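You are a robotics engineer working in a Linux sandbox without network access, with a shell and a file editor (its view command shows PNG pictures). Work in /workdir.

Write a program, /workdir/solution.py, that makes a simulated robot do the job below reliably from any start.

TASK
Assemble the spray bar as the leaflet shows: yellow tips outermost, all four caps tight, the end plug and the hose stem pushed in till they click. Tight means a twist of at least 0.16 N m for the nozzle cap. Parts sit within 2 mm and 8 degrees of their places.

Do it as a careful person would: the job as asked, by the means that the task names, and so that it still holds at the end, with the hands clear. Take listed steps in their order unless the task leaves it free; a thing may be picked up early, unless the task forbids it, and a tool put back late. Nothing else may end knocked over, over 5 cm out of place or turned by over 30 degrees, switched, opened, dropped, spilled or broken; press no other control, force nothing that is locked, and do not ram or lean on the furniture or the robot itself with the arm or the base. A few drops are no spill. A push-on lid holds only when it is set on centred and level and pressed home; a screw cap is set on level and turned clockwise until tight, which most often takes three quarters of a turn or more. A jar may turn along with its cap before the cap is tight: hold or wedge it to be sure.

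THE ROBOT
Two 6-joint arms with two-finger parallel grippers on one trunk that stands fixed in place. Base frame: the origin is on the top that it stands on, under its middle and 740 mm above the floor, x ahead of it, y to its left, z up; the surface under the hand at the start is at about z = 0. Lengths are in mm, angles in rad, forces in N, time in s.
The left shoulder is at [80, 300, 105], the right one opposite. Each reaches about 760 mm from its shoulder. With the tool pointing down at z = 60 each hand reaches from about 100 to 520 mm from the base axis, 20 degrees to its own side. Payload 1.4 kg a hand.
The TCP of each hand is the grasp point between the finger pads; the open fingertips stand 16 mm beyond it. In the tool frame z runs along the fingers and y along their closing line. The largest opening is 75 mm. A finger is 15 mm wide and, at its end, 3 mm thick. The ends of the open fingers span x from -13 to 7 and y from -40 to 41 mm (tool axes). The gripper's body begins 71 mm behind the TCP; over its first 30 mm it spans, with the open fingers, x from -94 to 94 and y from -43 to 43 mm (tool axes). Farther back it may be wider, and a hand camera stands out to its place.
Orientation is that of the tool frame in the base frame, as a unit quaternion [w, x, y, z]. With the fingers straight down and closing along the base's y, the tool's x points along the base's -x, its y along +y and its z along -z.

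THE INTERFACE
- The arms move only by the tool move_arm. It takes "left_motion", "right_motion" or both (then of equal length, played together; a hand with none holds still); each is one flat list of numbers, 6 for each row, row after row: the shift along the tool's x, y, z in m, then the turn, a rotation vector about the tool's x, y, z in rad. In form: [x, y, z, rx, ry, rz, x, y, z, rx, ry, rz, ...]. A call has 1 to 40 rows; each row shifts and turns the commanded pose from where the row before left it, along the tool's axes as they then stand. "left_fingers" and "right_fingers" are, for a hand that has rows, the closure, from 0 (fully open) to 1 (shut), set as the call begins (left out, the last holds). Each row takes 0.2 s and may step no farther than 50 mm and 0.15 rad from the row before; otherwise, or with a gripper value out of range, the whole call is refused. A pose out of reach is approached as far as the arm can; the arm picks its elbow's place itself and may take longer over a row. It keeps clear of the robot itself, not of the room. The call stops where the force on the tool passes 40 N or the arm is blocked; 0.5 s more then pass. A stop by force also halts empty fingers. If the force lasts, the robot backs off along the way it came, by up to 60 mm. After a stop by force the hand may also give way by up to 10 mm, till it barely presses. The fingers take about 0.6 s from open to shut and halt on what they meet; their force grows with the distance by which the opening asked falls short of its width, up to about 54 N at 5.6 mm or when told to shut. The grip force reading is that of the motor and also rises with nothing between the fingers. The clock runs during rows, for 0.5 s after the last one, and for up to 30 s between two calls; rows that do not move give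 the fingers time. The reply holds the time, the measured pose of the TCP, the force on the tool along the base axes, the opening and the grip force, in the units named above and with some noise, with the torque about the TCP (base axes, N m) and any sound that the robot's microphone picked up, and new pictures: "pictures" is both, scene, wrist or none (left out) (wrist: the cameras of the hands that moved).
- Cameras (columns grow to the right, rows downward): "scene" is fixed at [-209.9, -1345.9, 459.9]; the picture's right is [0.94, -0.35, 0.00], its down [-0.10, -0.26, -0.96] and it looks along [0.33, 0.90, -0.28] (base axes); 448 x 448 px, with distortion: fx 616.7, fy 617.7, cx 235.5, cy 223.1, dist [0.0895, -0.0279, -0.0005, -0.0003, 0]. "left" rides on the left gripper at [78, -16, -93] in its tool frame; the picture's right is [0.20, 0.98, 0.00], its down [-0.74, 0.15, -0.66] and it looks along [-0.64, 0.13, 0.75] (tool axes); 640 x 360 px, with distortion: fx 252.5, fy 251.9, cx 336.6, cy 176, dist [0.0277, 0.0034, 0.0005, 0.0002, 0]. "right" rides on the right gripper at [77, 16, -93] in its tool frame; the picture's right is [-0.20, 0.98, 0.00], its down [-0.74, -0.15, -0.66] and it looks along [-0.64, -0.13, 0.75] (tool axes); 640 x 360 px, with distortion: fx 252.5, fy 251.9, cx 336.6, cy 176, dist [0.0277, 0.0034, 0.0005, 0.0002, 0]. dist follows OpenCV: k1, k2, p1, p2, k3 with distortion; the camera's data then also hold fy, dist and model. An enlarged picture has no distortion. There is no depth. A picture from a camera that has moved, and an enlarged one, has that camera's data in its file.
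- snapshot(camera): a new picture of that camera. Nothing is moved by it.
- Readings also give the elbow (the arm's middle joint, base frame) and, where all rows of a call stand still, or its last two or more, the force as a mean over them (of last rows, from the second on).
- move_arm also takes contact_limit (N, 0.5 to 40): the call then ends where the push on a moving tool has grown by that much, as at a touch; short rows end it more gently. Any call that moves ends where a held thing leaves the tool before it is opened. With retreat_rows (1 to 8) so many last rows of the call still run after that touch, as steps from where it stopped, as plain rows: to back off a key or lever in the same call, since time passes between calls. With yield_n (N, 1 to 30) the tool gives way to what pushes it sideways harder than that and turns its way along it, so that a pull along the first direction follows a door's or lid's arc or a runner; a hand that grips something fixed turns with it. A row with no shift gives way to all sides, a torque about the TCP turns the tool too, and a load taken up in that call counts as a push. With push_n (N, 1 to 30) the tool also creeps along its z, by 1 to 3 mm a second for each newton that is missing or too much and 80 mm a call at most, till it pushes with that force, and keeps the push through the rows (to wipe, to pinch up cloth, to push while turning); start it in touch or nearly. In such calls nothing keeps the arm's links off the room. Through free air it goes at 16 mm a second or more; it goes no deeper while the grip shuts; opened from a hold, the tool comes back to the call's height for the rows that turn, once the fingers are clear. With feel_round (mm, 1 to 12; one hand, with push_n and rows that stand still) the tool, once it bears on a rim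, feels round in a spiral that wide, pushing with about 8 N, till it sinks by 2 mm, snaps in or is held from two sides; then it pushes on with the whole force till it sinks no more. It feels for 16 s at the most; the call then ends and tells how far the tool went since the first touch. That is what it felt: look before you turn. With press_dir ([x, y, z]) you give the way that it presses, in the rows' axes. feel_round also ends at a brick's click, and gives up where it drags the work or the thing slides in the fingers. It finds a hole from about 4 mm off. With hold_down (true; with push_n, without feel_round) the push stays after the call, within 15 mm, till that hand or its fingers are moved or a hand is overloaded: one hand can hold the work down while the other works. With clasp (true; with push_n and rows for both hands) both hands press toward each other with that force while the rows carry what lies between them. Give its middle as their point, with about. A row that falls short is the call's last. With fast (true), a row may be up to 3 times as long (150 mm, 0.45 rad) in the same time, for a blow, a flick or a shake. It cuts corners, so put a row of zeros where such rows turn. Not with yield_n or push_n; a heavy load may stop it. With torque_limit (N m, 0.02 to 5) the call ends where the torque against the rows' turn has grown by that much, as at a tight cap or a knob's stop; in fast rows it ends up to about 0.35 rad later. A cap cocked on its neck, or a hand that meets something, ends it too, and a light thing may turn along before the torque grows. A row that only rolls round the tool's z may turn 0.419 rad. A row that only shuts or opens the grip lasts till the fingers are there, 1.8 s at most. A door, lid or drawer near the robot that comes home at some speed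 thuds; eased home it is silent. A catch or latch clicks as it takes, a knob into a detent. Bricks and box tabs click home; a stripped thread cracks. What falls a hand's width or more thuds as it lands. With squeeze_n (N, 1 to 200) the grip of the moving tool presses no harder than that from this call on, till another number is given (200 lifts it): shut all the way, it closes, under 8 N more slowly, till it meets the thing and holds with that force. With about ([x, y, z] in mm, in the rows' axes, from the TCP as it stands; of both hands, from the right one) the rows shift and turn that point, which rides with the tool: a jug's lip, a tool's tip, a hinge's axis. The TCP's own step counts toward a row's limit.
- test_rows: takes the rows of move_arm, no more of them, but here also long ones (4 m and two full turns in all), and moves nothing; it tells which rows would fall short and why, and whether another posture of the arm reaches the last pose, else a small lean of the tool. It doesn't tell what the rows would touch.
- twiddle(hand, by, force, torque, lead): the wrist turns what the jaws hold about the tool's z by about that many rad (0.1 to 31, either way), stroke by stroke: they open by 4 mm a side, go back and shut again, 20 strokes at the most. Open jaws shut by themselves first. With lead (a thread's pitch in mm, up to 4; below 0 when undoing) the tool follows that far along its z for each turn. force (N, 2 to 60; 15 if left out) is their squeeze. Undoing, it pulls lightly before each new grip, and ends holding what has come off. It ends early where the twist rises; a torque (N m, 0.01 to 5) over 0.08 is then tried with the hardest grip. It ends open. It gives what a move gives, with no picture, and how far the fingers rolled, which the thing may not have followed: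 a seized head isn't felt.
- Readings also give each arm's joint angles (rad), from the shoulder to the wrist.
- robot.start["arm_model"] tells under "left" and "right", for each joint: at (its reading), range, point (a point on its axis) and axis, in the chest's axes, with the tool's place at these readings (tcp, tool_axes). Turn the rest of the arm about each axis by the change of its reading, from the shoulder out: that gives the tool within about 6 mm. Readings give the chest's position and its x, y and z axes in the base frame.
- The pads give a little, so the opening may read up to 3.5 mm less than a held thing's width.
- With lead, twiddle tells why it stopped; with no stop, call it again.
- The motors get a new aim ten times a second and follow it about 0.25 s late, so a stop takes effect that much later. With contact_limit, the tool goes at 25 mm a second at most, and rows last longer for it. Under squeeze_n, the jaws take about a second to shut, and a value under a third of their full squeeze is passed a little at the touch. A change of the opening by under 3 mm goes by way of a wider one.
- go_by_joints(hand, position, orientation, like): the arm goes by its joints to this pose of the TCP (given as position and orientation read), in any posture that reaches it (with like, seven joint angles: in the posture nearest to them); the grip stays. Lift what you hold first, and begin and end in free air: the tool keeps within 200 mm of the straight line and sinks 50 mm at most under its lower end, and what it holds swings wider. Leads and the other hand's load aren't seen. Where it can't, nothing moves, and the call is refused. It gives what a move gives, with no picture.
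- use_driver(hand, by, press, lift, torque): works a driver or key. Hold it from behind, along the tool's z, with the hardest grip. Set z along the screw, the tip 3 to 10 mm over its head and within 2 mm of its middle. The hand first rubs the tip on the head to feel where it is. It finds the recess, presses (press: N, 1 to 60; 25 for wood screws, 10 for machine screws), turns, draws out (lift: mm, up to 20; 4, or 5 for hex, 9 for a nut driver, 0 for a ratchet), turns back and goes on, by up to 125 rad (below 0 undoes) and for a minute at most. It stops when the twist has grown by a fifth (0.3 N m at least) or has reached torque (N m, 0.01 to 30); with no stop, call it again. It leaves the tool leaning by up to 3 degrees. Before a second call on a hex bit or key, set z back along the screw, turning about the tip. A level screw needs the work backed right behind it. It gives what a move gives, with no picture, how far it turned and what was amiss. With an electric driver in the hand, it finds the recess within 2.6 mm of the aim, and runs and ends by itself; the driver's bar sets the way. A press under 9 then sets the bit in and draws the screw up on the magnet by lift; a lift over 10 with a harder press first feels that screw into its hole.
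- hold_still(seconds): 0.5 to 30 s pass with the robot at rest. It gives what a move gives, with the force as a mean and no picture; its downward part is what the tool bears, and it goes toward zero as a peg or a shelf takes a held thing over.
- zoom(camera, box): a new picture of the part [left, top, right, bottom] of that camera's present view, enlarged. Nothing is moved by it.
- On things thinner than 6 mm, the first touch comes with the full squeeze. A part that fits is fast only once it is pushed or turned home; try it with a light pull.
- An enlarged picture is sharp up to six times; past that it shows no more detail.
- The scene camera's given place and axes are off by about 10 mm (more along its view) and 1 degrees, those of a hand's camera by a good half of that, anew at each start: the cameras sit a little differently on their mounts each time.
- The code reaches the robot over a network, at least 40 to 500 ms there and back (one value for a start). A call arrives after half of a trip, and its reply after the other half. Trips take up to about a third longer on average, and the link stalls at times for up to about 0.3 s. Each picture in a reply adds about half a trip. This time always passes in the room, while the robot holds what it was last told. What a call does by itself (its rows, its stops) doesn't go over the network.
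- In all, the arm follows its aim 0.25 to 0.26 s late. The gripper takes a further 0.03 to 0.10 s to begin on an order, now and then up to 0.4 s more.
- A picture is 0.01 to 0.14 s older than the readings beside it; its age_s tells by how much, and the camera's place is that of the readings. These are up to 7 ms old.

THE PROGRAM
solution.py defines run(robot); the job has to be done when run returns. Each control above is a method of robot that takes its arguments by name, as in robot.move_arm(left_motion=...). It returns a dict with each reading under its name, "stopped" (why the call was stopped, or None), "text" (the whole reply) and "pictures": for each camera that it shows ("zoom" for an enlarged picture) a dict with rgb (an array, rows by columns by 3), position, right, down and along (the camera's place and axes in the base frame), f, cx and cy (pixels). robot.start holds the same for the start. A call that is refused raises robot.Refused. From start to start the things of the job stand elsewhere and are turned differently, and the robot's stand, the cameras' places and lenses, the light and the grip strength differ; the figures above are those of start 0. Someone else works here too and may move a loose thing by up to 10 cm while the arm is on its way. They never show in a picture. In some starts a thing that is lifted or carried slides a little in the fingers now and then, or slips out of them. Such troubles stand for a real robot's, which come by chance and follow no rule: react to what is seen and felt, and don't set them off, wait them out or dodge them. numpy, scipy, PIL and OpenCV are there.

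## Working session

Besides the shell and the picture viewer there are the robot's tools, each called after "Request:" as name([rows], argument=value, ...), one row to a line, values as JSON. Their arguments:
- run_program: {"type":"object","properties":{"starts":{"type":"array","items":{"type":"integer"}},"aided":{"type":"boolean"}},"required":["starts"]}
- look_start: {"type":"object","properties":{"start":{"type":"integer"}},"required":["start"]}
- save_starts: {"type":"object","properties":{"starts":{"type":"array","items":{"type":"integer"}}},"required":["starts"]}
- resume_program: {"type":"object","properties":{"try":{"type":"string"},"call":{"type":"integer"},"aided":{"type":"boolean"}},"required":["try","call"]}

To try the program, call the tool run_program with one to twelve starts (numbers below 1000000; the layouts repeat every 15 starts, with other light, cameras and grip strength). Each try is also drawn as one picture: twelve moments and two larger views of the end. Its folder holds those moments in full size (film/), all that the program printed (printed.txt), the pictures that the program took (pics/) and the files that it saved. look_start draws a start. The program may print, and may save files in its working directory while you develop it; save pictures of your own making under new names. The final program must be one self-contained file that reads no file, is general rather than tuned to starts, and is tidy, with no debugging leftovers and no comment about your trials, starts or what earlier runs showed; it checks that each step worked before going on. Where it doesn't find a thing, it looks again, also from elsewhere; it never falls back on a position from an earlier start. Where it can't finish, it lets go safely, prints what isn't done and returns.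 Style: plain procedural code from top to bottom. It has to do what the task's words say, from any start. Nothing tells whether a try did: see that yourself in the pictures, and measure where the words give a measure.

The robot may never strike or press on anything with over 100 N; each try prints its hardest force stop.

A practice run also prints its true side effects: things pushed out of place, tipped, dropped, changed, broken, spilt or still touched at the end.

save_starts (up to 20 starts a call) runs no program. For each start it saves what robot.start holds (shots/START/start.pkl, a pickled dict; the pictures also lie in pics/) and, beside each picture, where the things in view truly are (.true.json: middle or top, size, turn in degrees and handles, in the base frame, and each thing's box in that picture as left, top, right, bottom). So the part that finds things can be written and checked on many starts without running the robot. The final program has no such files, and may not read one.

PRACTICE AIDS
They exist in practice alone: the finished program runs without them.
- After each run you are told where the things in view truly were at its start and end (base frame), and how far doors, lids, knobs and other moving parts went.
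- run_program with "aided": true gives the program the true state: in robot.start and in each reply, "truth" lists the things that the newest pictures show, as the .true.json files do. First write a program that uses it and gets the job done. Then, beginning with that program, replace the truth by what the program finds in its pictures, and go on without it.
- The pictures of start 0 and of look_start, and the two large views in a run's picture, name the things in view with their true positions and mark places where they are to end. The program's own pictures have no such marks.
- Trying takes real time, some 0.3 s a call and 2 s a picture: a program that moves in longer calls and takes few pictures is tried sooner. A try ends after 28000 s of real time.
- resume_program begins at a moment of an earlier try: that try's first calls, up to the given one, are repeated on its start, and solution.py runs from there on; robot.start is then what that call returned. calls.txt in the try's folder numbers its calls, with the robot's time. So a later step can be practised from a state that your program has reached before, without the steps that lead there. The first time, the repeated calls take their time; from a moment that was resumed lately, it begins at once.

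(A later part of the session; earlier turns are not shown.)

```bash
cd /workdir && wc -l src/*.py && ls dev runs | head -100
```

```text
  122 src/10_geometry.py
   76 src/20_shapes.py
  154 src/30_pictures.py
   40 src/35_spots.py
   55 src/40_calibration.py
  136 src/45_map.py
   91 src/50_motion.py
  152 src/55_room.py
   56 src/60_survey.py
  157 src/62_find.py
  147 src/65_identify.py
  196 src/70_plan.py
  203 src/75_handle.py
  276 src/80_fitting.py
  147 src/90_main.py
 2008 total
dev:
an1.py
an2.py
base.py
build.sh
d.py
e1.py
e2.py
e3.py
ed.py
full.py
lib.py
logger.py
m.py
mont.py
moved.py
resume.py
s.py
stat.py
truthpose.py
vis0.py

runs:
002_start7
003_start7
004_start7
005_start7
006_start0
007_start0
007_start1
007_start2
007_start3
007_start4
007_start5
007_start6
007_start7
008_start10
008_start11
008_start12
008_start13
008_start14
008_start8
008_start9
009_start7
010_start10
010_start7
011_start10
011_start4
011_start6
011_start7
012_start10
013_start0
013_start10
013_start4
013_start7
014_start4
015_start10
015_start4
016_start1
016_start12
016_start13
016_start5
016_start7
016_start8
017_start11
017_start13
017_start14
017_start2
017_start3
017_start6
017_start8
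017_start9
018_start6
019_start15
019_start16
019_start17
019_start18
019_start19
019_start20
019_start21
019_start22
019_start23
019_start24
019_start25
019_start26
```

```bash
cd /workdir && cat src/70_plan.py src/75_handle.py
```

```text
# ---------------------------------------------------------------- planning a grip
# A grip is the pose of the tool in the part's frame: a spin about the part's axis and a lean about the closing line.
# A goal is the pose that a part is to take, the way out of it, and how far along that way the part enters.

# Where along the part the fingers hold it, its width there, and how far toward its leading end they may reach.
HOLD = {'filter': (26., 17.5, 23.), 'tip': (15., 12., 11.), 'cap': (13., 30., 6.), 'plug': (24., 23., 16.),
        'stem': (24., 23., 16.)}
FINGER_END = np.array([(5.4, 0, 16), (-6.3, 0, 16)])
SPINS = np.arange(24) * np.pi / 12
USUAL_LEAN = 0.15


def tool_on(part, spin, lean):
    """The pose of the tool that holds the part where it now is."""
    along, width, limit = HOLD[part['kind']]
    axes = tool_axes(spin, lean)
    position = along * UP - axes @ [0., 0., 11.]
    position += UP * max(0., limit - (FINGER_END @ axes.T + position)[:, 2].min())
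    position, axes = part['position'] + part['axes'] @ position, part['axes'] @ axes
    ground = part['position'][2] + lowest_point(part['kind'], part['axes'])
    corners = np.vstack([FINGER_END + [0, side * (width / 2 + 6), 0] for side in (-1, 1)])
    return position + UP * max(0., ground + 1.5 - (corners @ axes.T + position)[:, 2].min()), axes


def in_hand_for(part, spin, lean):
    return relative(tool_on(part, spin, lean), (part['position'], part['axes'] @ rot_z(spin)))


def opening_for(kind):
    return HOLD[kind][1] + 12.


def column_cost(job, solids, hand, poses, balls, least):
    """What speaks against taking the tool through these poses; infinite if it is out of reach or too tight."""
    if (balls[:, :3] @ poses[0][1][2] + poses[0][0][2] - 1.25 * balls[:, 3]).min() < 0:
        return np.inf
    path, gap, above_table = [], np.inf, [column[1:] for column in solids]
    for position, axes in poses:
        path.append(joints_for(job, hand, position, axes, 0.035))
        if path[-1] is None:
            return np.inf
    if any(np.abs(path[0] - q).max() < 0.2 for q in job['refused'][hand]):
        return np.inf
    for q in path:
        gap = min(gap, arm_clearance(job, above_table, hand, q, balls))
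        if gap < least:
            return np.inf
    room_left = min(np.minimum(q - JOINT_LOW, JOINT_HIGH - q).min() for q in path)
    return 4 * np.exp(-gap / 3) + np.exp(-gap / 12) + np.exp(-room_left / 0.06) + 2 * np.exp(-path[0][2] / 0.4)


def misses_near(job, point):
    return [axes for place, axes in job['misses'] if norm((place - point)[:2]) < 25]


def sight_cost(job, solids, hand, pose, point):
    """What speaks against looking at a point from this pose: things in the way, and failures from there before."""
    camera = pose[0] + pose[1] @ CAMERA_PLACE[hand]
    line = point + np.outer(np.arange(14, 110, 6), unit(camera - point))
    failures = sum(np.exp(-norm(turn_vector(axes.T @ pose[1])) / 0.5) for axes in misses_near(job, point))
    gap = distances(solids, line).min()
    return 2 * max(0., 1 - gap / 7) + 1.5 * max(0., -gap) + 3 * failures


def best_pick(job, solids, hand, part, lean, least):
    """The cost and spin of the best grip with that lean."""
    balls, best = hand_balls(hand, opening_for(part['kind'])), (np.inf, 0.)
    for spin in SPINS:
        axes = part['axes'] @ tool_axes(spin, lean)
        wings = abs(wrap(spin, np.pi)) if part['kind'] == 'cap' and part['known'] else 0.
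        cost = 3 * abs(axes[2, 1]) + wings
        if axes[2, 2] > -0.6 or abs(axes[2, 1]) > 0.52 or wings > 0.55 or cost > best[0]:
            continue
        position = tool_on(part, spin, lean)[0]
        cost += column_cost(job, solids, hand, [(position + rise * UP, axes) for rise in (0, 12, 25, 45)], balls, least)
        if cost < best[0]:
            cost += sight_cost(job, solids, hand, (position + 15 * UP, axes), middle_of(part) + 4 * UP)
            best = min(best, (cost, spin))
    return best


def setting_poses(goal, in_hand, spin):
    """The tool's poses from just short of the part's seat back to where it waits before going in."""
    return [holding_at(in_hand, goal['position'] + back * goal['out'], goal['axes'] @ rot_z(spin))
            for back in (2, goal['entry'] + 5, goal['entry'] + 18)]


def best_setting(job, solids, hand, kind, goal, in_hand, least):
    """The cost and spin of the best way to set a held part at its goal."""
    balls, best = hand_balls(hand, HOLD[kind][1] + 8), (np.inf, 0.)
    for spin in SPINS:
        poses = setting_poses(goal, in_hand, spin)
        roll = abs(poses[0][1][2, 1])
        if poses[0][1][2, 2] > -0.25 or roll > 0.52 or 2 * roll > best[0]:
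            continue
        cost = 2 * roll + column_cost(job, solids, hand, poses, balls, least)
        if cost < best[0]:
            cost += sight_cost(job, solids, hand, poses[1], goal['position'] + (goal['entry'] + 4) * goal['out'])
            cost += 10 * np.exp(-(angle_between(CAMERA_PLACE[hand] - in_hand[0], in_hand[1][:, 2]) / 0.33) ** 2)
            best = min(best, (cost, spin))
    return best


def leans_for(part):
    """The leans worth trying, each with its cost, the cheapest first."""
    if is_upright(part):
        return [(3 * abs(lean - USUAL_LEAN), lean) for lean in (USUAL_LEAN, 0.3, 0., 0.45, -0.2, 0.6)]
    tilt = angle_between(part['axes'][:, 2], UP)
    return sorted((2 * abs(lean - USUAL_LEAN), wrap(lean + side * tilt)) for side in (-1, 1)
                  for lean in (USUAL_LEAN, 0.35, 0.55, 0.7, 0.8, -0.1, -0.3, -0.45, -0.58))


def plan_move(job, part, goals, least):
    """The cheapest way for one hand to take the part to one of the goals."""
    solids, best = room(job, part), dict(cost=np.inf)
    for lean_cost, lean in leans_for(part):
        for hand in SIDE:
            if lean_cost + 1 >= best['cost']:
                continue
            cost, spin = best_pick(job, solids, hand, part, lean, least)
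            for goal in goals:
                total = lean_cost + cost + norm(goal['position'] - part['position']) / 200
                if total + 0.5 < best['cost']:
                    total += best_setting(job, solids, hand, part['kind'], goal, in_hand_for(part, spin, lean), least)[0]
                    best = min(best, dict(cost=total, hand=hand, spin=spin, lean=lean, goal=goal), key=lambda p: p['cost'])
    return best


def table_goals(job, part, tilt, near):
    """Poses at this tilt on free parts of the table, those nearest to a point first."""
    spots = np.array([(x, y, 12.) for x in range(130, 460, 40) for y in range(-420, 421, 40)])
    gaps = distances([column[1:] for column in room(job, part)], spots).min(0)
    chosen = []
    for spot in sorted(spots[gaps > 42], key=lambda spot: norm(spot - near)):
        if all(norm(spot - other) > 60 for other in chosen):
            chosen.append(spot)
            for heading in np.arange(0, 2 * np.pi, np.pi / 6) if tilt else [0.]:
                axes = rot_z(heading) @ rot_y(tilt)
                position = (spot - axes[:, 2] * LENGTH[part['kind']] / 2) * [1, 1, 0] - lowest_point(part['kind'], axes) * UP
                yield dict(place=None, position=position, axes=axes, out=UP, entry=10.)


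def plan_relay(job, part, goals, least):
    """The cheapest way to lay the part where a second grip takes it to a goal, or else nearer to both arms."""
    solids, kind = room(job, part), part['kind']
    upside_down = part['axes'][2, 2] < -0.9
    tilt = 0. if is_upright(part) else 2. if upside_down else LYING_TILT[kind]
    model = dict(part, position=-lowest_point(kind, rot_y(tilt)) * UP, axes=rot_y(tilt), known=False)
    firsts, seconds = [], []
    for hand in SIDE:
        picks = [(best_pick(job, solids, hand, part, lean, least), cost, lean) for cost, lean in leans_for(part)]
        picks = sorted((cost + pick[0], hand, pick[1], lean) for pick, cost, lean in picks if pick[0] < np.inf)
        firsts += picks if upside_down else picks[:2]
        seconds += sorted((cost + min(best_setting(job, solids, hand, kind, goal, in_hand_for(model, np.pi * (lean < -1), lean), least)[0]
                                      for goal in goals), hand, lean) for cost, lean in leans_for(model))[:4]
    middle, best, found = np.array([200., 0., 0.]), dict(cost=np.inf), 0
    for goal in table_goals(job, part, tilt, (middle + goals[0]['position'] + part['position']) / 3):
        there = dict(model, position=goal['position'], axes=goal['axes'])
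        onward = min([cost + best_pick(job, solids, hand, there, lean, least)[0] for cost, hand, lean in seconds if cost < np.inf]
                     + [30 + norm(goal['position'] - middle) / 30])
        for cost, hand, spin, lean in firsts:
            if cost + onward < best['cost']:
                cost += onward + best_setting(job, solids, hand, kind, goal, in_hand_for(part, spin, lean), least)[0]
                best = min(best, dict(cost=cost, hand=hand, spin=spin, lean=lean, goal=goal), key=lambda p: p['cost'])
        found += best['cost'] < 30
        if found > (60 if tilt else 5):
            break
    return best


def plan_for(job, part, goals):
    """The plan for a part: straight to a goal where that is easy, else by way of the table; None if there is none."""
    best = dict(cost=np.inf)
    for least in (2., 0., -2.):
        best = min(best, plan_move(job, part, goals, least), key=lambda plan: plan['cost'])
        if best['cost'] > 11 and part['known']:
            best = min(best, plan_relay(job, part, goals, least), key=lambda plan: plan['cost'])
        if best['cost'] < 11:
            break
    return best if best['cost'] < np.inf else None


def viewpoint(job, part):
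    """The hand and pose from which the part is best seen."""
    solids, options = room(job), []
    for hand, spin, lean, back in itertools.product(SIDE, SPINS, (USUAL_LEAN, 0.5, 0.85), (0., 50.)):
        axes = tool_axes(spin, lean)
        pose = middle_of(part) + axes @ [back, 0., -58. - back], axes
        cost = back / 25 + 2 * lean + column_cost(job, solids, hand, [pose], hand_balls(hand, 50.), 6.)
        if cost < np.inf:
            options.append((cost + sight_cost(job, solids, hand, pose, middle_of(part) + 4 * UP), hand, pose))
    return min(options, key=lambda option: option[0])[1:] if options else None




# ---------------------------------------------------------------- moving one hand

def fingers_to(hand, opening):
    return {hand + '_fingers': float(np.clip(1 - opening / 75, 0, 1))}


def set_fingers(job, hand, opening, **options):
    call(job, 'move_arm', **{hand + '_motion': [0.] * 18}, **fingers_to(hand, opening), **options)


def line_to(job, hand, position, axes, step):
    """Joint angles along the straight line from the hand's pose to this one."""
    start, start_axes = hand_pose(job, hand)
    swing = turn_vector(axes @ start_axes.T)
    shares = np.linspace(0, 1, int(max(norm(position - start) / step, norm(swing) / 0.1)) + 2)[1:]
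    path = [joints_for(job, hand, start + share * (position - start), turn(share * swing) @ start_axes, -0.15)
            for share in shares]
    return [joints_now(job, hand)] + [q for q in path if q is not None]


def shift_by(job, hand, shift, step=6.):
    position, axes = hand_pose(job, hand)
    return play(job, {hand: line_to(job, hand, position + shift, axes, step)})


def run_up(job, hand, position, axes, way):
    """Joint angles that end at the pose with every joint moving as it will along way: no slack is left to take up."""
    goal, behind = (joints_for(job, hand, position - back * way, axes, -0.1) for back in (0, 8))
    if goal is None or behind is None:
        return None
    travel = np.where(goal - behind < -0.001, -1, 1) * np.maximum(np.abs(goal - behind), 0.013)
    return [goal - share * travel for share in (1, 1, 0.6, 0.3, 0.1, 0)]


def approach(job, hand, position, axes, way):
    """Go to a pose close by."""
    tail = run_up(job, hand, position, axes, way)
    if tail:
        play(job, {hand: sweep(hand, joints_now(job, hand), tail[0]) + tail[1:]})


def park(job, hand):
    if np.abs(joints_now(job, hand) - sided(hand, PARKED)).max() > 0.1:
        play(job, {hand: way_to(job, hand, sided(hand, PARKED), job['reply'][hand + '_width'])})


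def clears_body(job, hand, path):
    """Whether the robot's own body leaves the arm room along these joint angles."""
    rows = rows_along(hand, path[:-1:len(path) // 35 + 1] + path[-1:])
    return "robot's body" not in job['robot'].test_rows(**{hand + '_motion': rows.ravel().tolist()})['text']


def travel(job, hand, position, axes, way, opening=None, onward=0.):
    """Go to a pose from anywhere, provided that the hand can then go onward along way; tell whether it went."""
    park(job, 'left' if hand == 'right' else 'right')
    tail, last = run_up(job, hand, position, axes, way), joints_for(job, hand, position + onward * way, axes, -0.1)
    if tail is None or last is None:
        return False
    for _ in range(2):
        path = way_to(job, hand, tail[0], max(job['reply'][hand + '_width'], opening or 0)) + tail[1:]
        if clears_body(job, hand, path + [last]):
            play(job, {hand: path}, **(fingers_to(hand, opening) if opening else {}))
            return True
        park(job, hand)
    note('REFUSED', position, last)  # DEV
    job['refused'][hand].append(last)
    return False


# ---------------------------------------------------------------- taking and letting go

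RISE = 25.    # how far the hand rises from a part that it has let go


def is_holding(job, hand):
    part = job['held'][hand]
    return part is not None and HOLD[part['kind']][1] - 7 < job['reply'][hand + '_width'] < HOLD[part['kind']][1] + 14


def note_miss(job, hand, point):
    job['misses'].append((point, hand_pose(job, hand)[1]))
    note('MISS')  # DEV


def close_on(job, hand, part, squeeze):
    """Grip the part and note how it sits in the hand; tell whether the fingers met it."""
    set_fingers(job, hand, 0, squeeze_n=squeeze)
    position, axes = relative(hand_pose(job, hand), (part['position'], part['axes']))
    if part['kind'] in ('filter', 'tip'):
        axes = axes @ rot_z(np.arctan2(-axes[1, 0], axes[1, 1]))
    part['in hand'] = position - [0, position[1] + HOLD[part['kind']][0] * axes[1, 2], 0], axes
    job['held'][hand] = part
    note('  gripped', job['reply'][hand + '_width'], job['reply'][hand + '_finger_force'], part['in hand'][0] + HOLD[part['kind']][0] * axes[:, 2])  # DEV
    return is_holding(job, hand)


def let_go(job, hand, rise=RISE):
    part = job['held'][hand]
    set_fingers(job, hand, max(job['reply'][hand + '_width'], HOLD[part['kind']][1]) + 12)
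    job['held'][hand] = None
    shift_by(job, hand, rise * UP)


def take(job, part, plan):
    """From above the part: line up, go down, grip and lift. Tells whether the part is in the hand."""
    hand, grip = plan['hand'], (plan['spin'], plan['lean'])
    position, axes = tool_on(part, *grip)
    top = np.vstack(placed(SHAPE[part['kind']], part['position'], part['axes']))[:, 2].max()
    rise = max(6., top + 4 - (FINGER_END @ axes.T + position)[:, 2].min()) * UP
    for tries_left in range(4, -1, -1):
        position, axes = tool_on(part, *grip)
        approach(job, hand, position + rise, axes, -UP)
        if not refit(job, hand, part):
            return False
        miss = tool_on(part, *grip)[0] - hand_pose(job, hand)[0]
        note('  pick miss', miss + rise)  # DEV
        if norm(miss[:2]) < (1.3 if tries_left > 1 else 2.5):
            break
    else:
        return False
    for _ in range(2):
        shift_by(job, hand, miss * UP, 3.)
        if not refit(job, hand, part):
            shift_by(job, hand, rise + 15 * UP)
            return False
        miss = tool_on(part, *grip)[0] - hand_pose(job, hand)[0]
        note('  at grip', miss)  # DEV
        if miss[2] > -1.5:
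            break
    if close_on(job, hand, part, 30):
        shift_by(job, hand, 45 * UP)
    if not is_holding(job, hand):
        let_go(job, hand)
    return is_holding(job, hand)


def measure_held(job, view, part):
    """Measure how the part sits between the fingers, where it may have slid; tell whether it was made out."""
    hand, layers = view['hand'], layers_of(part['colour'])
    errors, fingers = job['errors'][hand], finger_shape(job['reply'][hand + '_width'])
    own = dict(view, place=CAMERA_PLACE[hand] + errors[MOUNT], axes=turn(errors[MOUNT_TURN]) @ camera_axes(hand))
    position, axes = part['in hand']
    fit = fit_shape(own, layers, position, axes, (1.5, 1., 1.5), (0.015, 0.02, 0.1), 3.5, fingers)
    if fit['match'] < 0.7:
        along, best = HOLD[part['kind']][0], 1.15 * fit['match'] * fit['seen']
        for x, z, tilt in itertools.product((0, -6, 6), (0, -6, 6), (0, -0.3, 0.3)):
            turned = rot_y(tilt) @ axes
            slid = position + along * (axes[:, 2] - turned[:, 2]) + [x, 0, z]
            trial = fit_shape(own, layers, slid, turned, (4., 1., 4.), (0.03, 0.15, 0.2), 5., fingers)
            middle = trial['position'] + along * trial['axes'][:, 2]
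            merit = trial['match'] * trial['seen'] * np.exp(-norm(middle - position - along * axes[:, 2]) / 40)
            if merit > best and -16 < middle[0] < 11 and -8 < middle[2] < 22:
                fit, best = trial, merit
    show(own, 'held', [(layers, fit)], fingers)  # DEV
    note('  held', fit['position'] - position, np.degrees(turn_vector(axes.T @ fit['axes'])), round(fit['match'], 2), round(fit['seen']))  # DEV
    if fit['match'] > 0.5:
        part['in hand'] = fit['position'], fit['axes']
    return fit['match'] > 0.5


def held_pose(job, hand, q=None):
    position, axes = true_hand(hand, job['errors'][hand], joints_now(job, hand) if q is None else q)
    offset, attitude = job['held'][hand]['in hand']
    return position + axes @ offset, axes @ attitude


def carry(job, hand, goal):
    """Take the held part to where it waits before going in; tell whether it got there."""
    part = job['held'][hand]
    for least in (1., 1., 1., -2., -2.):
        cost, spin = best_setting(job, room(job, part), hand, part['kind'], goal, part['in hand'], least)
        waiting = setting_poses(goal, part['in hand'], spin)[2]
        if cost < np.inf and travel(job, hand, *waiting, -goal['out'], onward=goal['entry'] + 16):
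            return is_holding(job, hand)
    return False


def lay_down(job, hand, goal):
    """Lower the held part onto the table under it and let go."""
    part = job['held'][hand]
    measure_held(job, close_up(job, hand, np.vstack(placed(SHAPE[part['kind']], *held_pose(job, hand))), 8.), part)
    position, axes = hand_pose(job, hand)
    own, own_axes = held_pose(job, hand)
    swing = turn(np.cross(own_axes[:, 2], goal['axes'][:, 2]))
    approach(job, hand, goal['position'] + 8 * UP + swing @ (position - own), swing @ axes, -UP)
    own, own_axes = held_pose(job, hand)
    shift_by(job, hand, -(own[2] + lowest_point(part['kind'], own_axes) + 2) * UP, 2.5)
    part['position'], part['axes'] = held_pose(job, hand)
    let_go(job, hand, 40.)
    note('laid down', part['position'], part['axes'][:, 2])  # DEV


def put_aside(job, hand):
    """Lay the held part on the nearest free spot that the hand can reach, in whichever way it can rest."""
    part, here = job['held'][hand], hand_pose(job, hand)[0]
    for tilt in sorted({0. if part['kind'] in ('filter', 'tip', 'cap') else HALF, LYING_TILT[part['kind']]}):
        for goal in table_goals(job, part, tilt, here):
            if best_setting(job, room(job, part), hand, part['kind'], goal, part['in hand'], 4.)[0] < 6:
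                if carry(job, hand, goal):
                    lay_down(job, hand, goal)
                return
```

```bash
cd /workdir && cat src/80_fitting.py src/90_main.py
```

```text
# ---------------------------------------------------------------- fitting a part to the bar

PORT_DEPTH = 12.1     # how deep a plug or stem sits once it has clicked
CLICK, UNCLICK = 'snap', 'pop'
CAP_TWIST = 0.4       # N m; well above the 0.16 that counts as tight
WIDE = 58.            # an opening that clears the wings of a cap


def goal_for(job, kind, place):
    """The seat of a part, with the outlines that mark the spot in the seat's own frame."""
    origin, axes = job['bar']
    if kind in ('plug', 'stem'):
        out = axes @ [0, np.sign(PORT_PLACES[place][1]), 0]
        return dict(place=place, position=origin + axes @ PORT_PLACES[place] - PORT_DEPTH * out, axes=pointing(out), out=out,
                    seen=False, entry=PORT_DEPTH, layers=[(placed(PORT, PORT_DEPTH * UP, np.eye(3)), place, 0, PORT_DEPTH + 1)])
    sunk, entry = {'filter': (22., 22.), 'tip': (-2., 6.), 'cap': (2.5, 25.5)}[kind]
    layers = [(placed(SOCKET, sunk * UP, np.eye(3)), 'brass', sunk - 15, sunk + 1)]
    if kind != 'filter':
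        layers.append((placed([FILTER_RING], (sunk - 22) * UP, np.eye(3)), 'green', sunk - 1, sunk + 9))
    if kind == 'cap':
        colour = 'yellow' if place in (0, 3) else 'red'
        layers.append((placed(SHAPE['tip'][1:], (sunk + 2) * UP, np.eye(3)), colour, sunk + 7, sunk + 24))
    return dict(place=place, position=origin + axes @ SOCKET_PLACES[place] - sunk * UP, axes=np.eye(3), out=UP, entry=entry,
                seen=False, layers=layers)


def look_at_both(job, hand, goal):
    """One picture of the held part and its goal: the view, the part's pose and what hides the goal; or None."""
    part = job['held'][hand]
    target = [piece for layer in goal['layers'] for piece in placed(layer[0][:1], goal['position'], goal['axes'])]
    view = view_past(job, hand, np.vstack(placed(SHAPE[part['kind']], *held_pose(job, hand)) + target), 6.,
                     goal['position'] + goal['entry'] * goal['out'], part)
    if not measure_held(job, view, part):
        return None
    pose = held_pose(job, hand, view['q'])
    return view, pose, placed(SHAPE[part['kind']], *pose) + own_fingers(job, view)


def fit_goal(view, goal, position, shift_sd, reach, hiding):
    """Find the seat in a view; seen from the bar's side, a port's ring is partly behind its own pipe."""
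    layers = goal['layers']
    if goal['place'] in PORT_PLACES and (view['place'] - position) @ goal['out'] < PORT_DEPTH - 5:
        layers = layers + [(placed(PORT_PIPE, PORT_DEPTH * UP, np.eye(3)), 'brass', 1, 0)]
    fit = fit_shape(view, layers, position, goal['axes'], shift_sd, 0.001, reach, hiding)
    show(view, 'goal', [(layers, fit)], hiding)  # DEV
    return fit


def is_clear(fit):
    return fit['match'] > 0.6 and fit['seen'] > 12


def line_up(job, hand, goal, aim):
    """Bring the held part onto the goal's axis, or aim mm off it toward the camera, just before it enters.

    Returns how far it then is from its seat, or None if that fails."""
    out, wait = goal['out'], goal['entry'] + 5
    for tries_left in range(5, -1, -1):
        seen = is_holding(job, hand) and look_at_both(job, hand, goal)
        if not seen:
            return None
        view, pose, hiding = seen
        fit = fit_goal(view, goal, goal['position'], 2., 4., hiding)
        if fit['match'] < 0.8 and not goal['seen']:
            wider = fit_goal(view, goal, goal['position'], 4., 8., hiding)
            fit = wider if wider['match'] > fit['match'] + 0.1 else fit
        note('  goal', fit['position'], round(fit['match'], 2), round(fit['seen']))  # DEV
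        if is_clear(fit):
            goal.update(position=fit['position'], seen=True)
        if not goal['seen'] and tries_left < 5:
            return None
        target = goal['position'] + aim * unit(np.cross(out, np.cross(view['place'] - goal['position'], out)))
        distance = (pose[0] - target) @ out
        aside, askew = pose[0] - target - distance * out, np.cross(pose[1][:, 2], out)
        note('  aside', aside, 'gap', round(distance - goal['entry'], 1), 'askew', round(np.degrees(norm(askew)), 1))  # DEV
        slack = 1. if tries_left > 2 else 1.8
        if goal['seen'] and norm(aside) < 0.8 * slack and norm(askew) < 0.03 * slack and distance < wait + 4 * slack:
            return distance
        position, axes = hand_pose(job, hand)
        ahead = target + (wait if goal['seen'] else wait + 6) * out
        approach(job, hand, ahead + turn(askew) @ (position - pose[0]), turn(askew) @ axes, -out)
    return None


def set_in(job, hand, goal, distance):
    """Lower the lined-up part into its socket; if it doesn't get there, lift it again. Tells whether it is down."""
    start = hand_pose(job, hand)[0]
    shift_by(job, hand, -(distance + 2) * UP, 2.5)
    left = distance - (start - hand_pose(job, hand)[0])[2]
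    note('  set in', round(left, 1), job['reply'][hand + '_force'])  # DEV
    if 1.2 < left < goal['entry'] - 2 and not job['reply']['stopped']:
        shift_by(job, hand, -(left + 2) * UP, 2.5)
        left = distance - (start - hand_pose(job, hand)[0])[2]
        note('  set in', round(left, 1), job['reply'][hand + '_force'])  # DEV
    if left > 3 and is_holding(job, hand):
        shift_by(job, hand, (distance + 2) * UP, 4.)
    return left <= 3 and is_holding(job, hand)


def press(job, hand, way, force, rows):
    """Bring the hand's push along a way to that force; returns what was heard meanwhile."""
    along = (way @ hand_pose(job, hand)[1]).tolist()
    reply = call(job, 'move_arm', **{hand + '_motion': [0.] * 6 * rows}, push_n=force, press_dir=along)
    note('  press', force, hand_pose(job, hand)[0], reply[hand + '_force'])  # DEV
    return reply['text']


def port_gap(job, hand, goal):
    """How far the held plug or stem still stands out from its seat, by its place against the port's ring."""
    seen = look_at_both(job, hand, goal)
    if not seen:
        return np.inf
    view, pose, hiding = seen
    fit = fit_goal(view, goal, pose[0] - goal['out'], 0.3 + 3 * np.abs(goal['out']), 3., hiding)
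    note('  port gap', pose[0] - fit['position'], round(fit['match'], 2))  # DEV
    return (pose[0] - fit['position']) @ goal['out'] if is_clear(fit) else np.inf


def click_in(job, hand, goal, distance):
    """Push the lined-up plug or stem in till it clicks; if it doesn't, draw it out again. Tells whether it clicked."""
    out, start = goal['out'], hand_pose(job, hand)[0]
    home = CLICK in shift_by(job, hand, -(distance - 1) * out, 2.5)['text']
    for force in (7, 10, 14, 19, 25):
        if home or not is_holding(job, hand):
            break
        home = CLICK in press(job, hand, -out, force, 8)
        if not home and force > 10:
            gap = port_gap(job, hand, goal)
            home = gap < 0.6
            if gap > 7:
                break
    if not is_holding(job, hand):
        return False
    if UNCLICK in press(job, hand, -out, 1, 14):
        home = CLICK in press(job, hand, -out, 8, 10)
        home = UNCLICK not in press(job, hand, -out, 2.5, 10) and home
    for _ in range(3):
        short = (start - hand_pose(job, hand)[0]) @ out
        if not home and short > 1:
            shift_by(job, hand, (short + 4) * out, 3.)
    return home and is_holding(job, hand)


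def insert(job, hand, goal):
    """Bring the held part into its seat, with new tries a little to either side; tell whether it is in."""
    for aim in (0., 1.3, -1.3):
        distance = line_up(job, hand, goal, aim)
        if distance is None:
            return False
        if (click_in if goal['place'] in PORT_PLACES else set_in)(job, hand, goal, distance):
            return True
    return False


def offset_from_seat(job, hand, part, goal):
    """How far the part, let go, is seen from its seat; None if it isn't seen there, from elsewhere either."""
    found = refit(job, hand, part)
    if not found:
        note_miss(job, hand, middle_of(part))
        start, elsewhere = hand_pose(job, hand), viewpoint(job, part)
        if elsewhere and travel(job, elsewhere[0], *elsewhere[1], -UP, 50.):
            found = refit(job, elsewhere[0], part)
            travel(job, hand, *start, -UP, opening_for(part['kind']))
    note('  seated', found, part['position'] - goal['position'], truth_near(job, middle_of(part)))  # DEV
    return part['position'] - goal['position'] if found else None


def take_back(job, hand, part, goal, offset):
    """Grip the part that was just let go and draw it out of its seat again; tell whether it is in the hand."""
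    shift_by(job, hand, offset - RISE * UP, 3.)
    if close_on(job, hand, part, 30):
        shift_by(job, hand, (goal['entry'] + 10) * goal['out'], 3.)
    return is_holding(job, hand)


# ---------------------------------------------------------------- screwing a cap down

def outward(hand, point):
    """The heading from an arm's foot to a point: the middle of the range that the hand can turn through there."""
    return np.arctan2(*(point - arm_foot(hand))[1::-1])


def heading_of(hand, point, axes):
    """The heading of a tool, counted from outward."""
    return wrap(np.arctan2(-axes[0, 1], axes[1, 1]) - outward(hand, point))


def turn_round(job, hand, cap, pose, heading, opening, **options):
    """Turn the hand, which is to have this pose, about the cap's axis to a heading or as far as there is room."""
    centre, solids, balls = cap['position'], room(job, cap), hand_balls(hand, opening)
    angle = heading - heading_of(hand, centre, pose[1])
    path = [joints_now(job, hand)]
    for a in np.linspace(0, angle, int(abs(angle) / 0.12) + 2)[1:]:
        q = joints_for(job, hand, centre + rot_z(a) @ (pose[0] - centre), rot_z(a) @ pose[1], 0.05)
        if q is None or arm_clearance(job, solids, hand, q, balls) < -2:
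            break
        path += sweep(hand, path[-1], q)[1:]
    return play(job, {hand: path}, **options) if len(path) > 1 else job['reply']


def stroke(job, hand, cap):
    """Turn the held cap clockwise as far as the wrist goes, and open; returns the turn and whether the cap resisted."""
    position, axes = hand_pose(job, hand)
    first, resisted = heading_of(hand, cap['position'], axes), False
    if first > 0.1 - HALF:
        reply = turn_round(job, hand, cap, (position - UP, axes), -HALF, HOLD['cap'][1], torque_limit=CAP_TWIST)
        resisted = 'torque' in (reply['stopped'] or '')
    turned = first - heading_of(hand, cap['position'], hand_pose(job, hand)[1])
    cap['axes'] = rot_z(-turned) @ cap['axes']
    note('  stroke', round(np.degrees(turned)), resisted, job['reply'][hand + '_moment'], job['reply'][hand + '_force'], job['reply'][hand + '_width'], job['reply']['stopped'])  # DEV
    set_fingers(job, hand, WIDE)
    job['held'][hand] = None
    return turned, resisted


def round_cap(cap, hand, heading):
    """The pose of the tool round a cap on its socket."""
    return tool_on(dict(cap, axes=np.eye(3)), outward(hand, cap['position']) + heading, USUAL_LEAN)


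def swing_to(job, hand, cap, heading):
    """Turn the open hand round the cap to a heading."""
    now = heading_of(hand, cap['position'], hand_pose(job, hand)[1])
    turn_round(job, hand, cap, round_cap(cap, hand, now), heading, WIDE)


def grip_again(job, hand, cap):
    """Swing back and grip the cap between its wings; tell whether it is held."""
    wings = np.arctan2(cap['axes'][1, 0], cap['axes'][0, 0]) - outward(hand, cap['position'])
    heading = wrap(wings - 0.3, np.pi) + 0.3
    swing_to(job, hand, cap, heading)
    for tries_left in range(2, -1, -1):
        found = refit(job, hand, cap)
        wings = np.arctan2(cap['axes'][1, 0], cap['axes'][0, 0]) - outward(hand, cap['position'])
        position, axes = round_cap(cap, hand, heading + wrap(wings - heading, np.pi) / 2)
        miss = position - hand_pose(job, hand)[0]
        note('  regrip', found, cap['position'], miss, round(np.degrees(wrap(wings - heading, np.pi))))  # DEV
        if not tries_left or norm(miss) < 2.5:
            break
        play(job, {hand: line_to(job, hand, position, axes, 3.)})
    return close_on(job, hand, cap, 200)


def leave_cap(job, hand, cap):
    swing_to(job, hand, cap, 0.)
    shift_by(job, hand, 38 * UP)


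def screw_down(job, hand, cap, goal):
    """Turn the cap that was just set on, stroke by stroke, until it is down and resists; tell whether it does."""
    nearer = 'left' if goal['position'][1] > 0 else 'right'
    total, resisted = stroke(job, hand, cap)
    if hand != nearer or abs(hand_pose(job, hand)[1][2, 2]) < 0.93:
        shift_by(job, hand, 38 * UP)
        hand = nearer
        position, axes = round_cap(cap, hand, 0.)
        travel(job, hand, position + 32 * UP, axes, -UP, WIDE)
        refit(job, hand, cap)
        play(job, {hand: line_to(job, hand, *round_cap(cap, hand, 0.), 4.)})
    tight = False
    for _ in range(9):
        if not grip_again(job, hand, cap):
            set_fingers(job, hand, WIDE)
            job['held'][hand] = None
            continue
        turned, resisted = stroke(job, hand, cap)
        total += turned
        tight = resisted and total > 3.3 * np.pi
        if tight:
            break
    leave_cap(job, hand, cap)
    found = refit(job, hand, cap)
    note('  cap done', tight, round(np.degrees(total)), found, cap['position'] - goal['position'], truth_near(job, middle_of(cap)))  # DEV
    return tight


# ---------------------------------------------------------------- the job
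# The leaflet's steps in their order: the colour of the parts and the places that take them.

STEPS = (('green', (0, 1, 2, 3)), ('yellow', (0, 3)), ('red', (1, 2)), ('black', (0, 1, 2, 3)),
         ('orange', ('orange',)), ('blue', ('blue',)))


def open_places(job, colour, places):
    filled = [part['place'] for part in job['parts'] if part['colour'] == colour]
    return [place for place in places if place not in filled]


def loose_parts(job, colour):
    return [part for part in job['parts'] if part['colour'] == colour and part['place'] is None]


def lose_track(job):
    """Empty the hands and take them away, so that the loose parts are searched for anew."""
    note('LOST', job['reply']['stopped'])  # DEV
    for hand in SIDE:
        if job['held'][hand]:
            let_go(job, hand)
        park(job, hand)
    job['lost'] = True


def look_closer(job, part):
    """Go and see how a part lies."""
    found = viewpoint(job, part)
    if found is None:
        job['misses'].append((middle_of(part), np.eye(3)))
        return lose_track(job)
    hand, pose = found
    if travel(job, hand, *pose, -UP, 50.) and not examine(job, hand, part):
        note_miss(job, hand, middle_of(part))
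        lose_track(job)


def fetch(job, part, plan):
    """Pick the part up as planned, if it still lies as was thought; tell whether it is in the hand."""
    hand, thought = plan['hand'], dict(part)
    position, axes = tool_on(part, plan['spin'], plan['lean'])
    if not travel(job, hand, position + 40 * UP, axes, -UP, opening_for(part['kind']), 42.):
        return False
    if not examine(job, hand, part):
        note_miss(job, hand, middle_of(part))
        lose_track(job)
        return False
    if part['kind'] == 'cap' and part['axes'][:, 0] @ thought['axes'][:, 0] < 0:
        part['axes'] = part['axes'] @ rot_z(np.pi)
    change = norm(turn_vector(thought['axes'].T @ part['axes']))
    if change > 0.2 or norm(middle_of(part) - middle_of(thought)) > 6 or (part['kind'] == 'cap' and not thought['known']):
        return False
    if not take(job, part, plan):
        note_miss(job, hand, middle_of(part))
        return False
    return True


def set_aside(job, hand, goal):
    """Get rid of a part that didn't get to its goal."""
    if is_holding(job, hand):
        note_miss(job, hand, goal['position'])
        shift_by(job, hand, 15 * goal['out'])
        put_aside(job, hand)
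    if job['held'][hand]:
        lose_track(job)


def deliver(job, hand, part, goal):
    """Take the held part to its goal and see that it is well in place there."""
    for _ in range(3):
        if not carry(job, hand, goal) or (goal['place'] is not None and not insert(job, hand, goal)):
            break
        if goal['place'] is None:
            return lay_down(job, hand, goal)
        axes = held_pose(job, hand)[1]
        part.update(position=goal['position'], axes=turn(np.cross(axes[:, 2], goal['out'])) @ axes, place=goal['place'])
        if part['kind'] == 'cap':
            part['faulty'] = not screw_down(job, hand, part, goal)
            return
        let_go(job, hand)
        offset = offset_from_seat(job, hand, part, goal)
        if offset is not None and norm(offset) < 5 and offset @ goal['out'] < 2.5:
            return
        note('NOT SEATED')  # DEV
        part['place'] = None
        if offset is None or not take_back(job, hand, part, goal, offset):
            return lose_track(job)
    set_aside(job, hand, goal)


def fill(job, colour, places):
    """Fit a part of that colour at each of the places; tell whether all are filled."""
    for _ in range(5 * len(places) + 15):
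        free = open_places(job, colour, places)
        if not free:
            break
        if job['lost'] or not loose_parts(job, colour):
            search(job)
        loose = loose_parts(job, colour)
        if not loose:
            break
        part = max(loose, key=lambda p: abs(p['position'][1] - job['bar'][0][1]) - 200 * len(misses_near(job, middle_of(p))) + 900 * p['known'])
        t = time.process_time()  # DEV
        plan = (part['known'] or is_upright(part)) and plan_for(job, part, [goal_for(job, KIND[colour], place) for place in free])
        note('PLAN', colour, part['position'], part['axes'][:, 2], plan and (round(plan['cost'], 1), plan['hand'], round(plan['spin'], 2), round(plan['lean'], 2), plan['goal']['place'], plan['goal']['position']), round(time.process_time() - t, 1))  # DEV
        if not plan:
            if part['known']:
                job['misses'].append((middle_of(part), np.eye(3)))
            look_closer(job, part)
        elif fetch(job, part, plan):
            deliver(job, plan['hand'], part, plan['goal'])
    return not open_places(job, colour, places) and not any(part.get('faulty') for part in job['parts'])


def new_job(robot):
    start = robot.start
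    return dict(robot=robot, reply=start, rounds=0, lens={}, marks=[], parts=[], misses=[], bar=None, lost=False,
                held={hand: None for hand in SIDE}, refused={hand: [] for hand in SIDE},
                mount={hand: relative(read_pose(start, hand), given_pose(start['pictures'][hand])) for hand in SIDE},
                errors={hand: np.zeros(len(ERROR_SD)) for hand in SIDE},
                prior={hand: (np.zeros(len(ERROR_SD)), ERROR_SD.copy()) for hand in SIDE})


def assemble(job):
    if not map_station(job):
        return
    for colour, places in STEPS:
        if not fill(job, colour, places):
            break
    for hand in SIDE:
        park(job, hand)


def report(job):
    undone = [f'{colour} {KIND[colour]} at {place}' for colour, places in STEPS for place in open_places(job, colour, places)]
    undone += [f"{part['kind']} at {part['place']} is not sure to be home" for part in job['parts'] if part.get('faulty')]
    print('Not done: ' + '; '.join(undone) if undone else 'The spray bar is assembled.')


def run(robot):
    job = new_job(robot)
    assemble(job)
    report(job)
```

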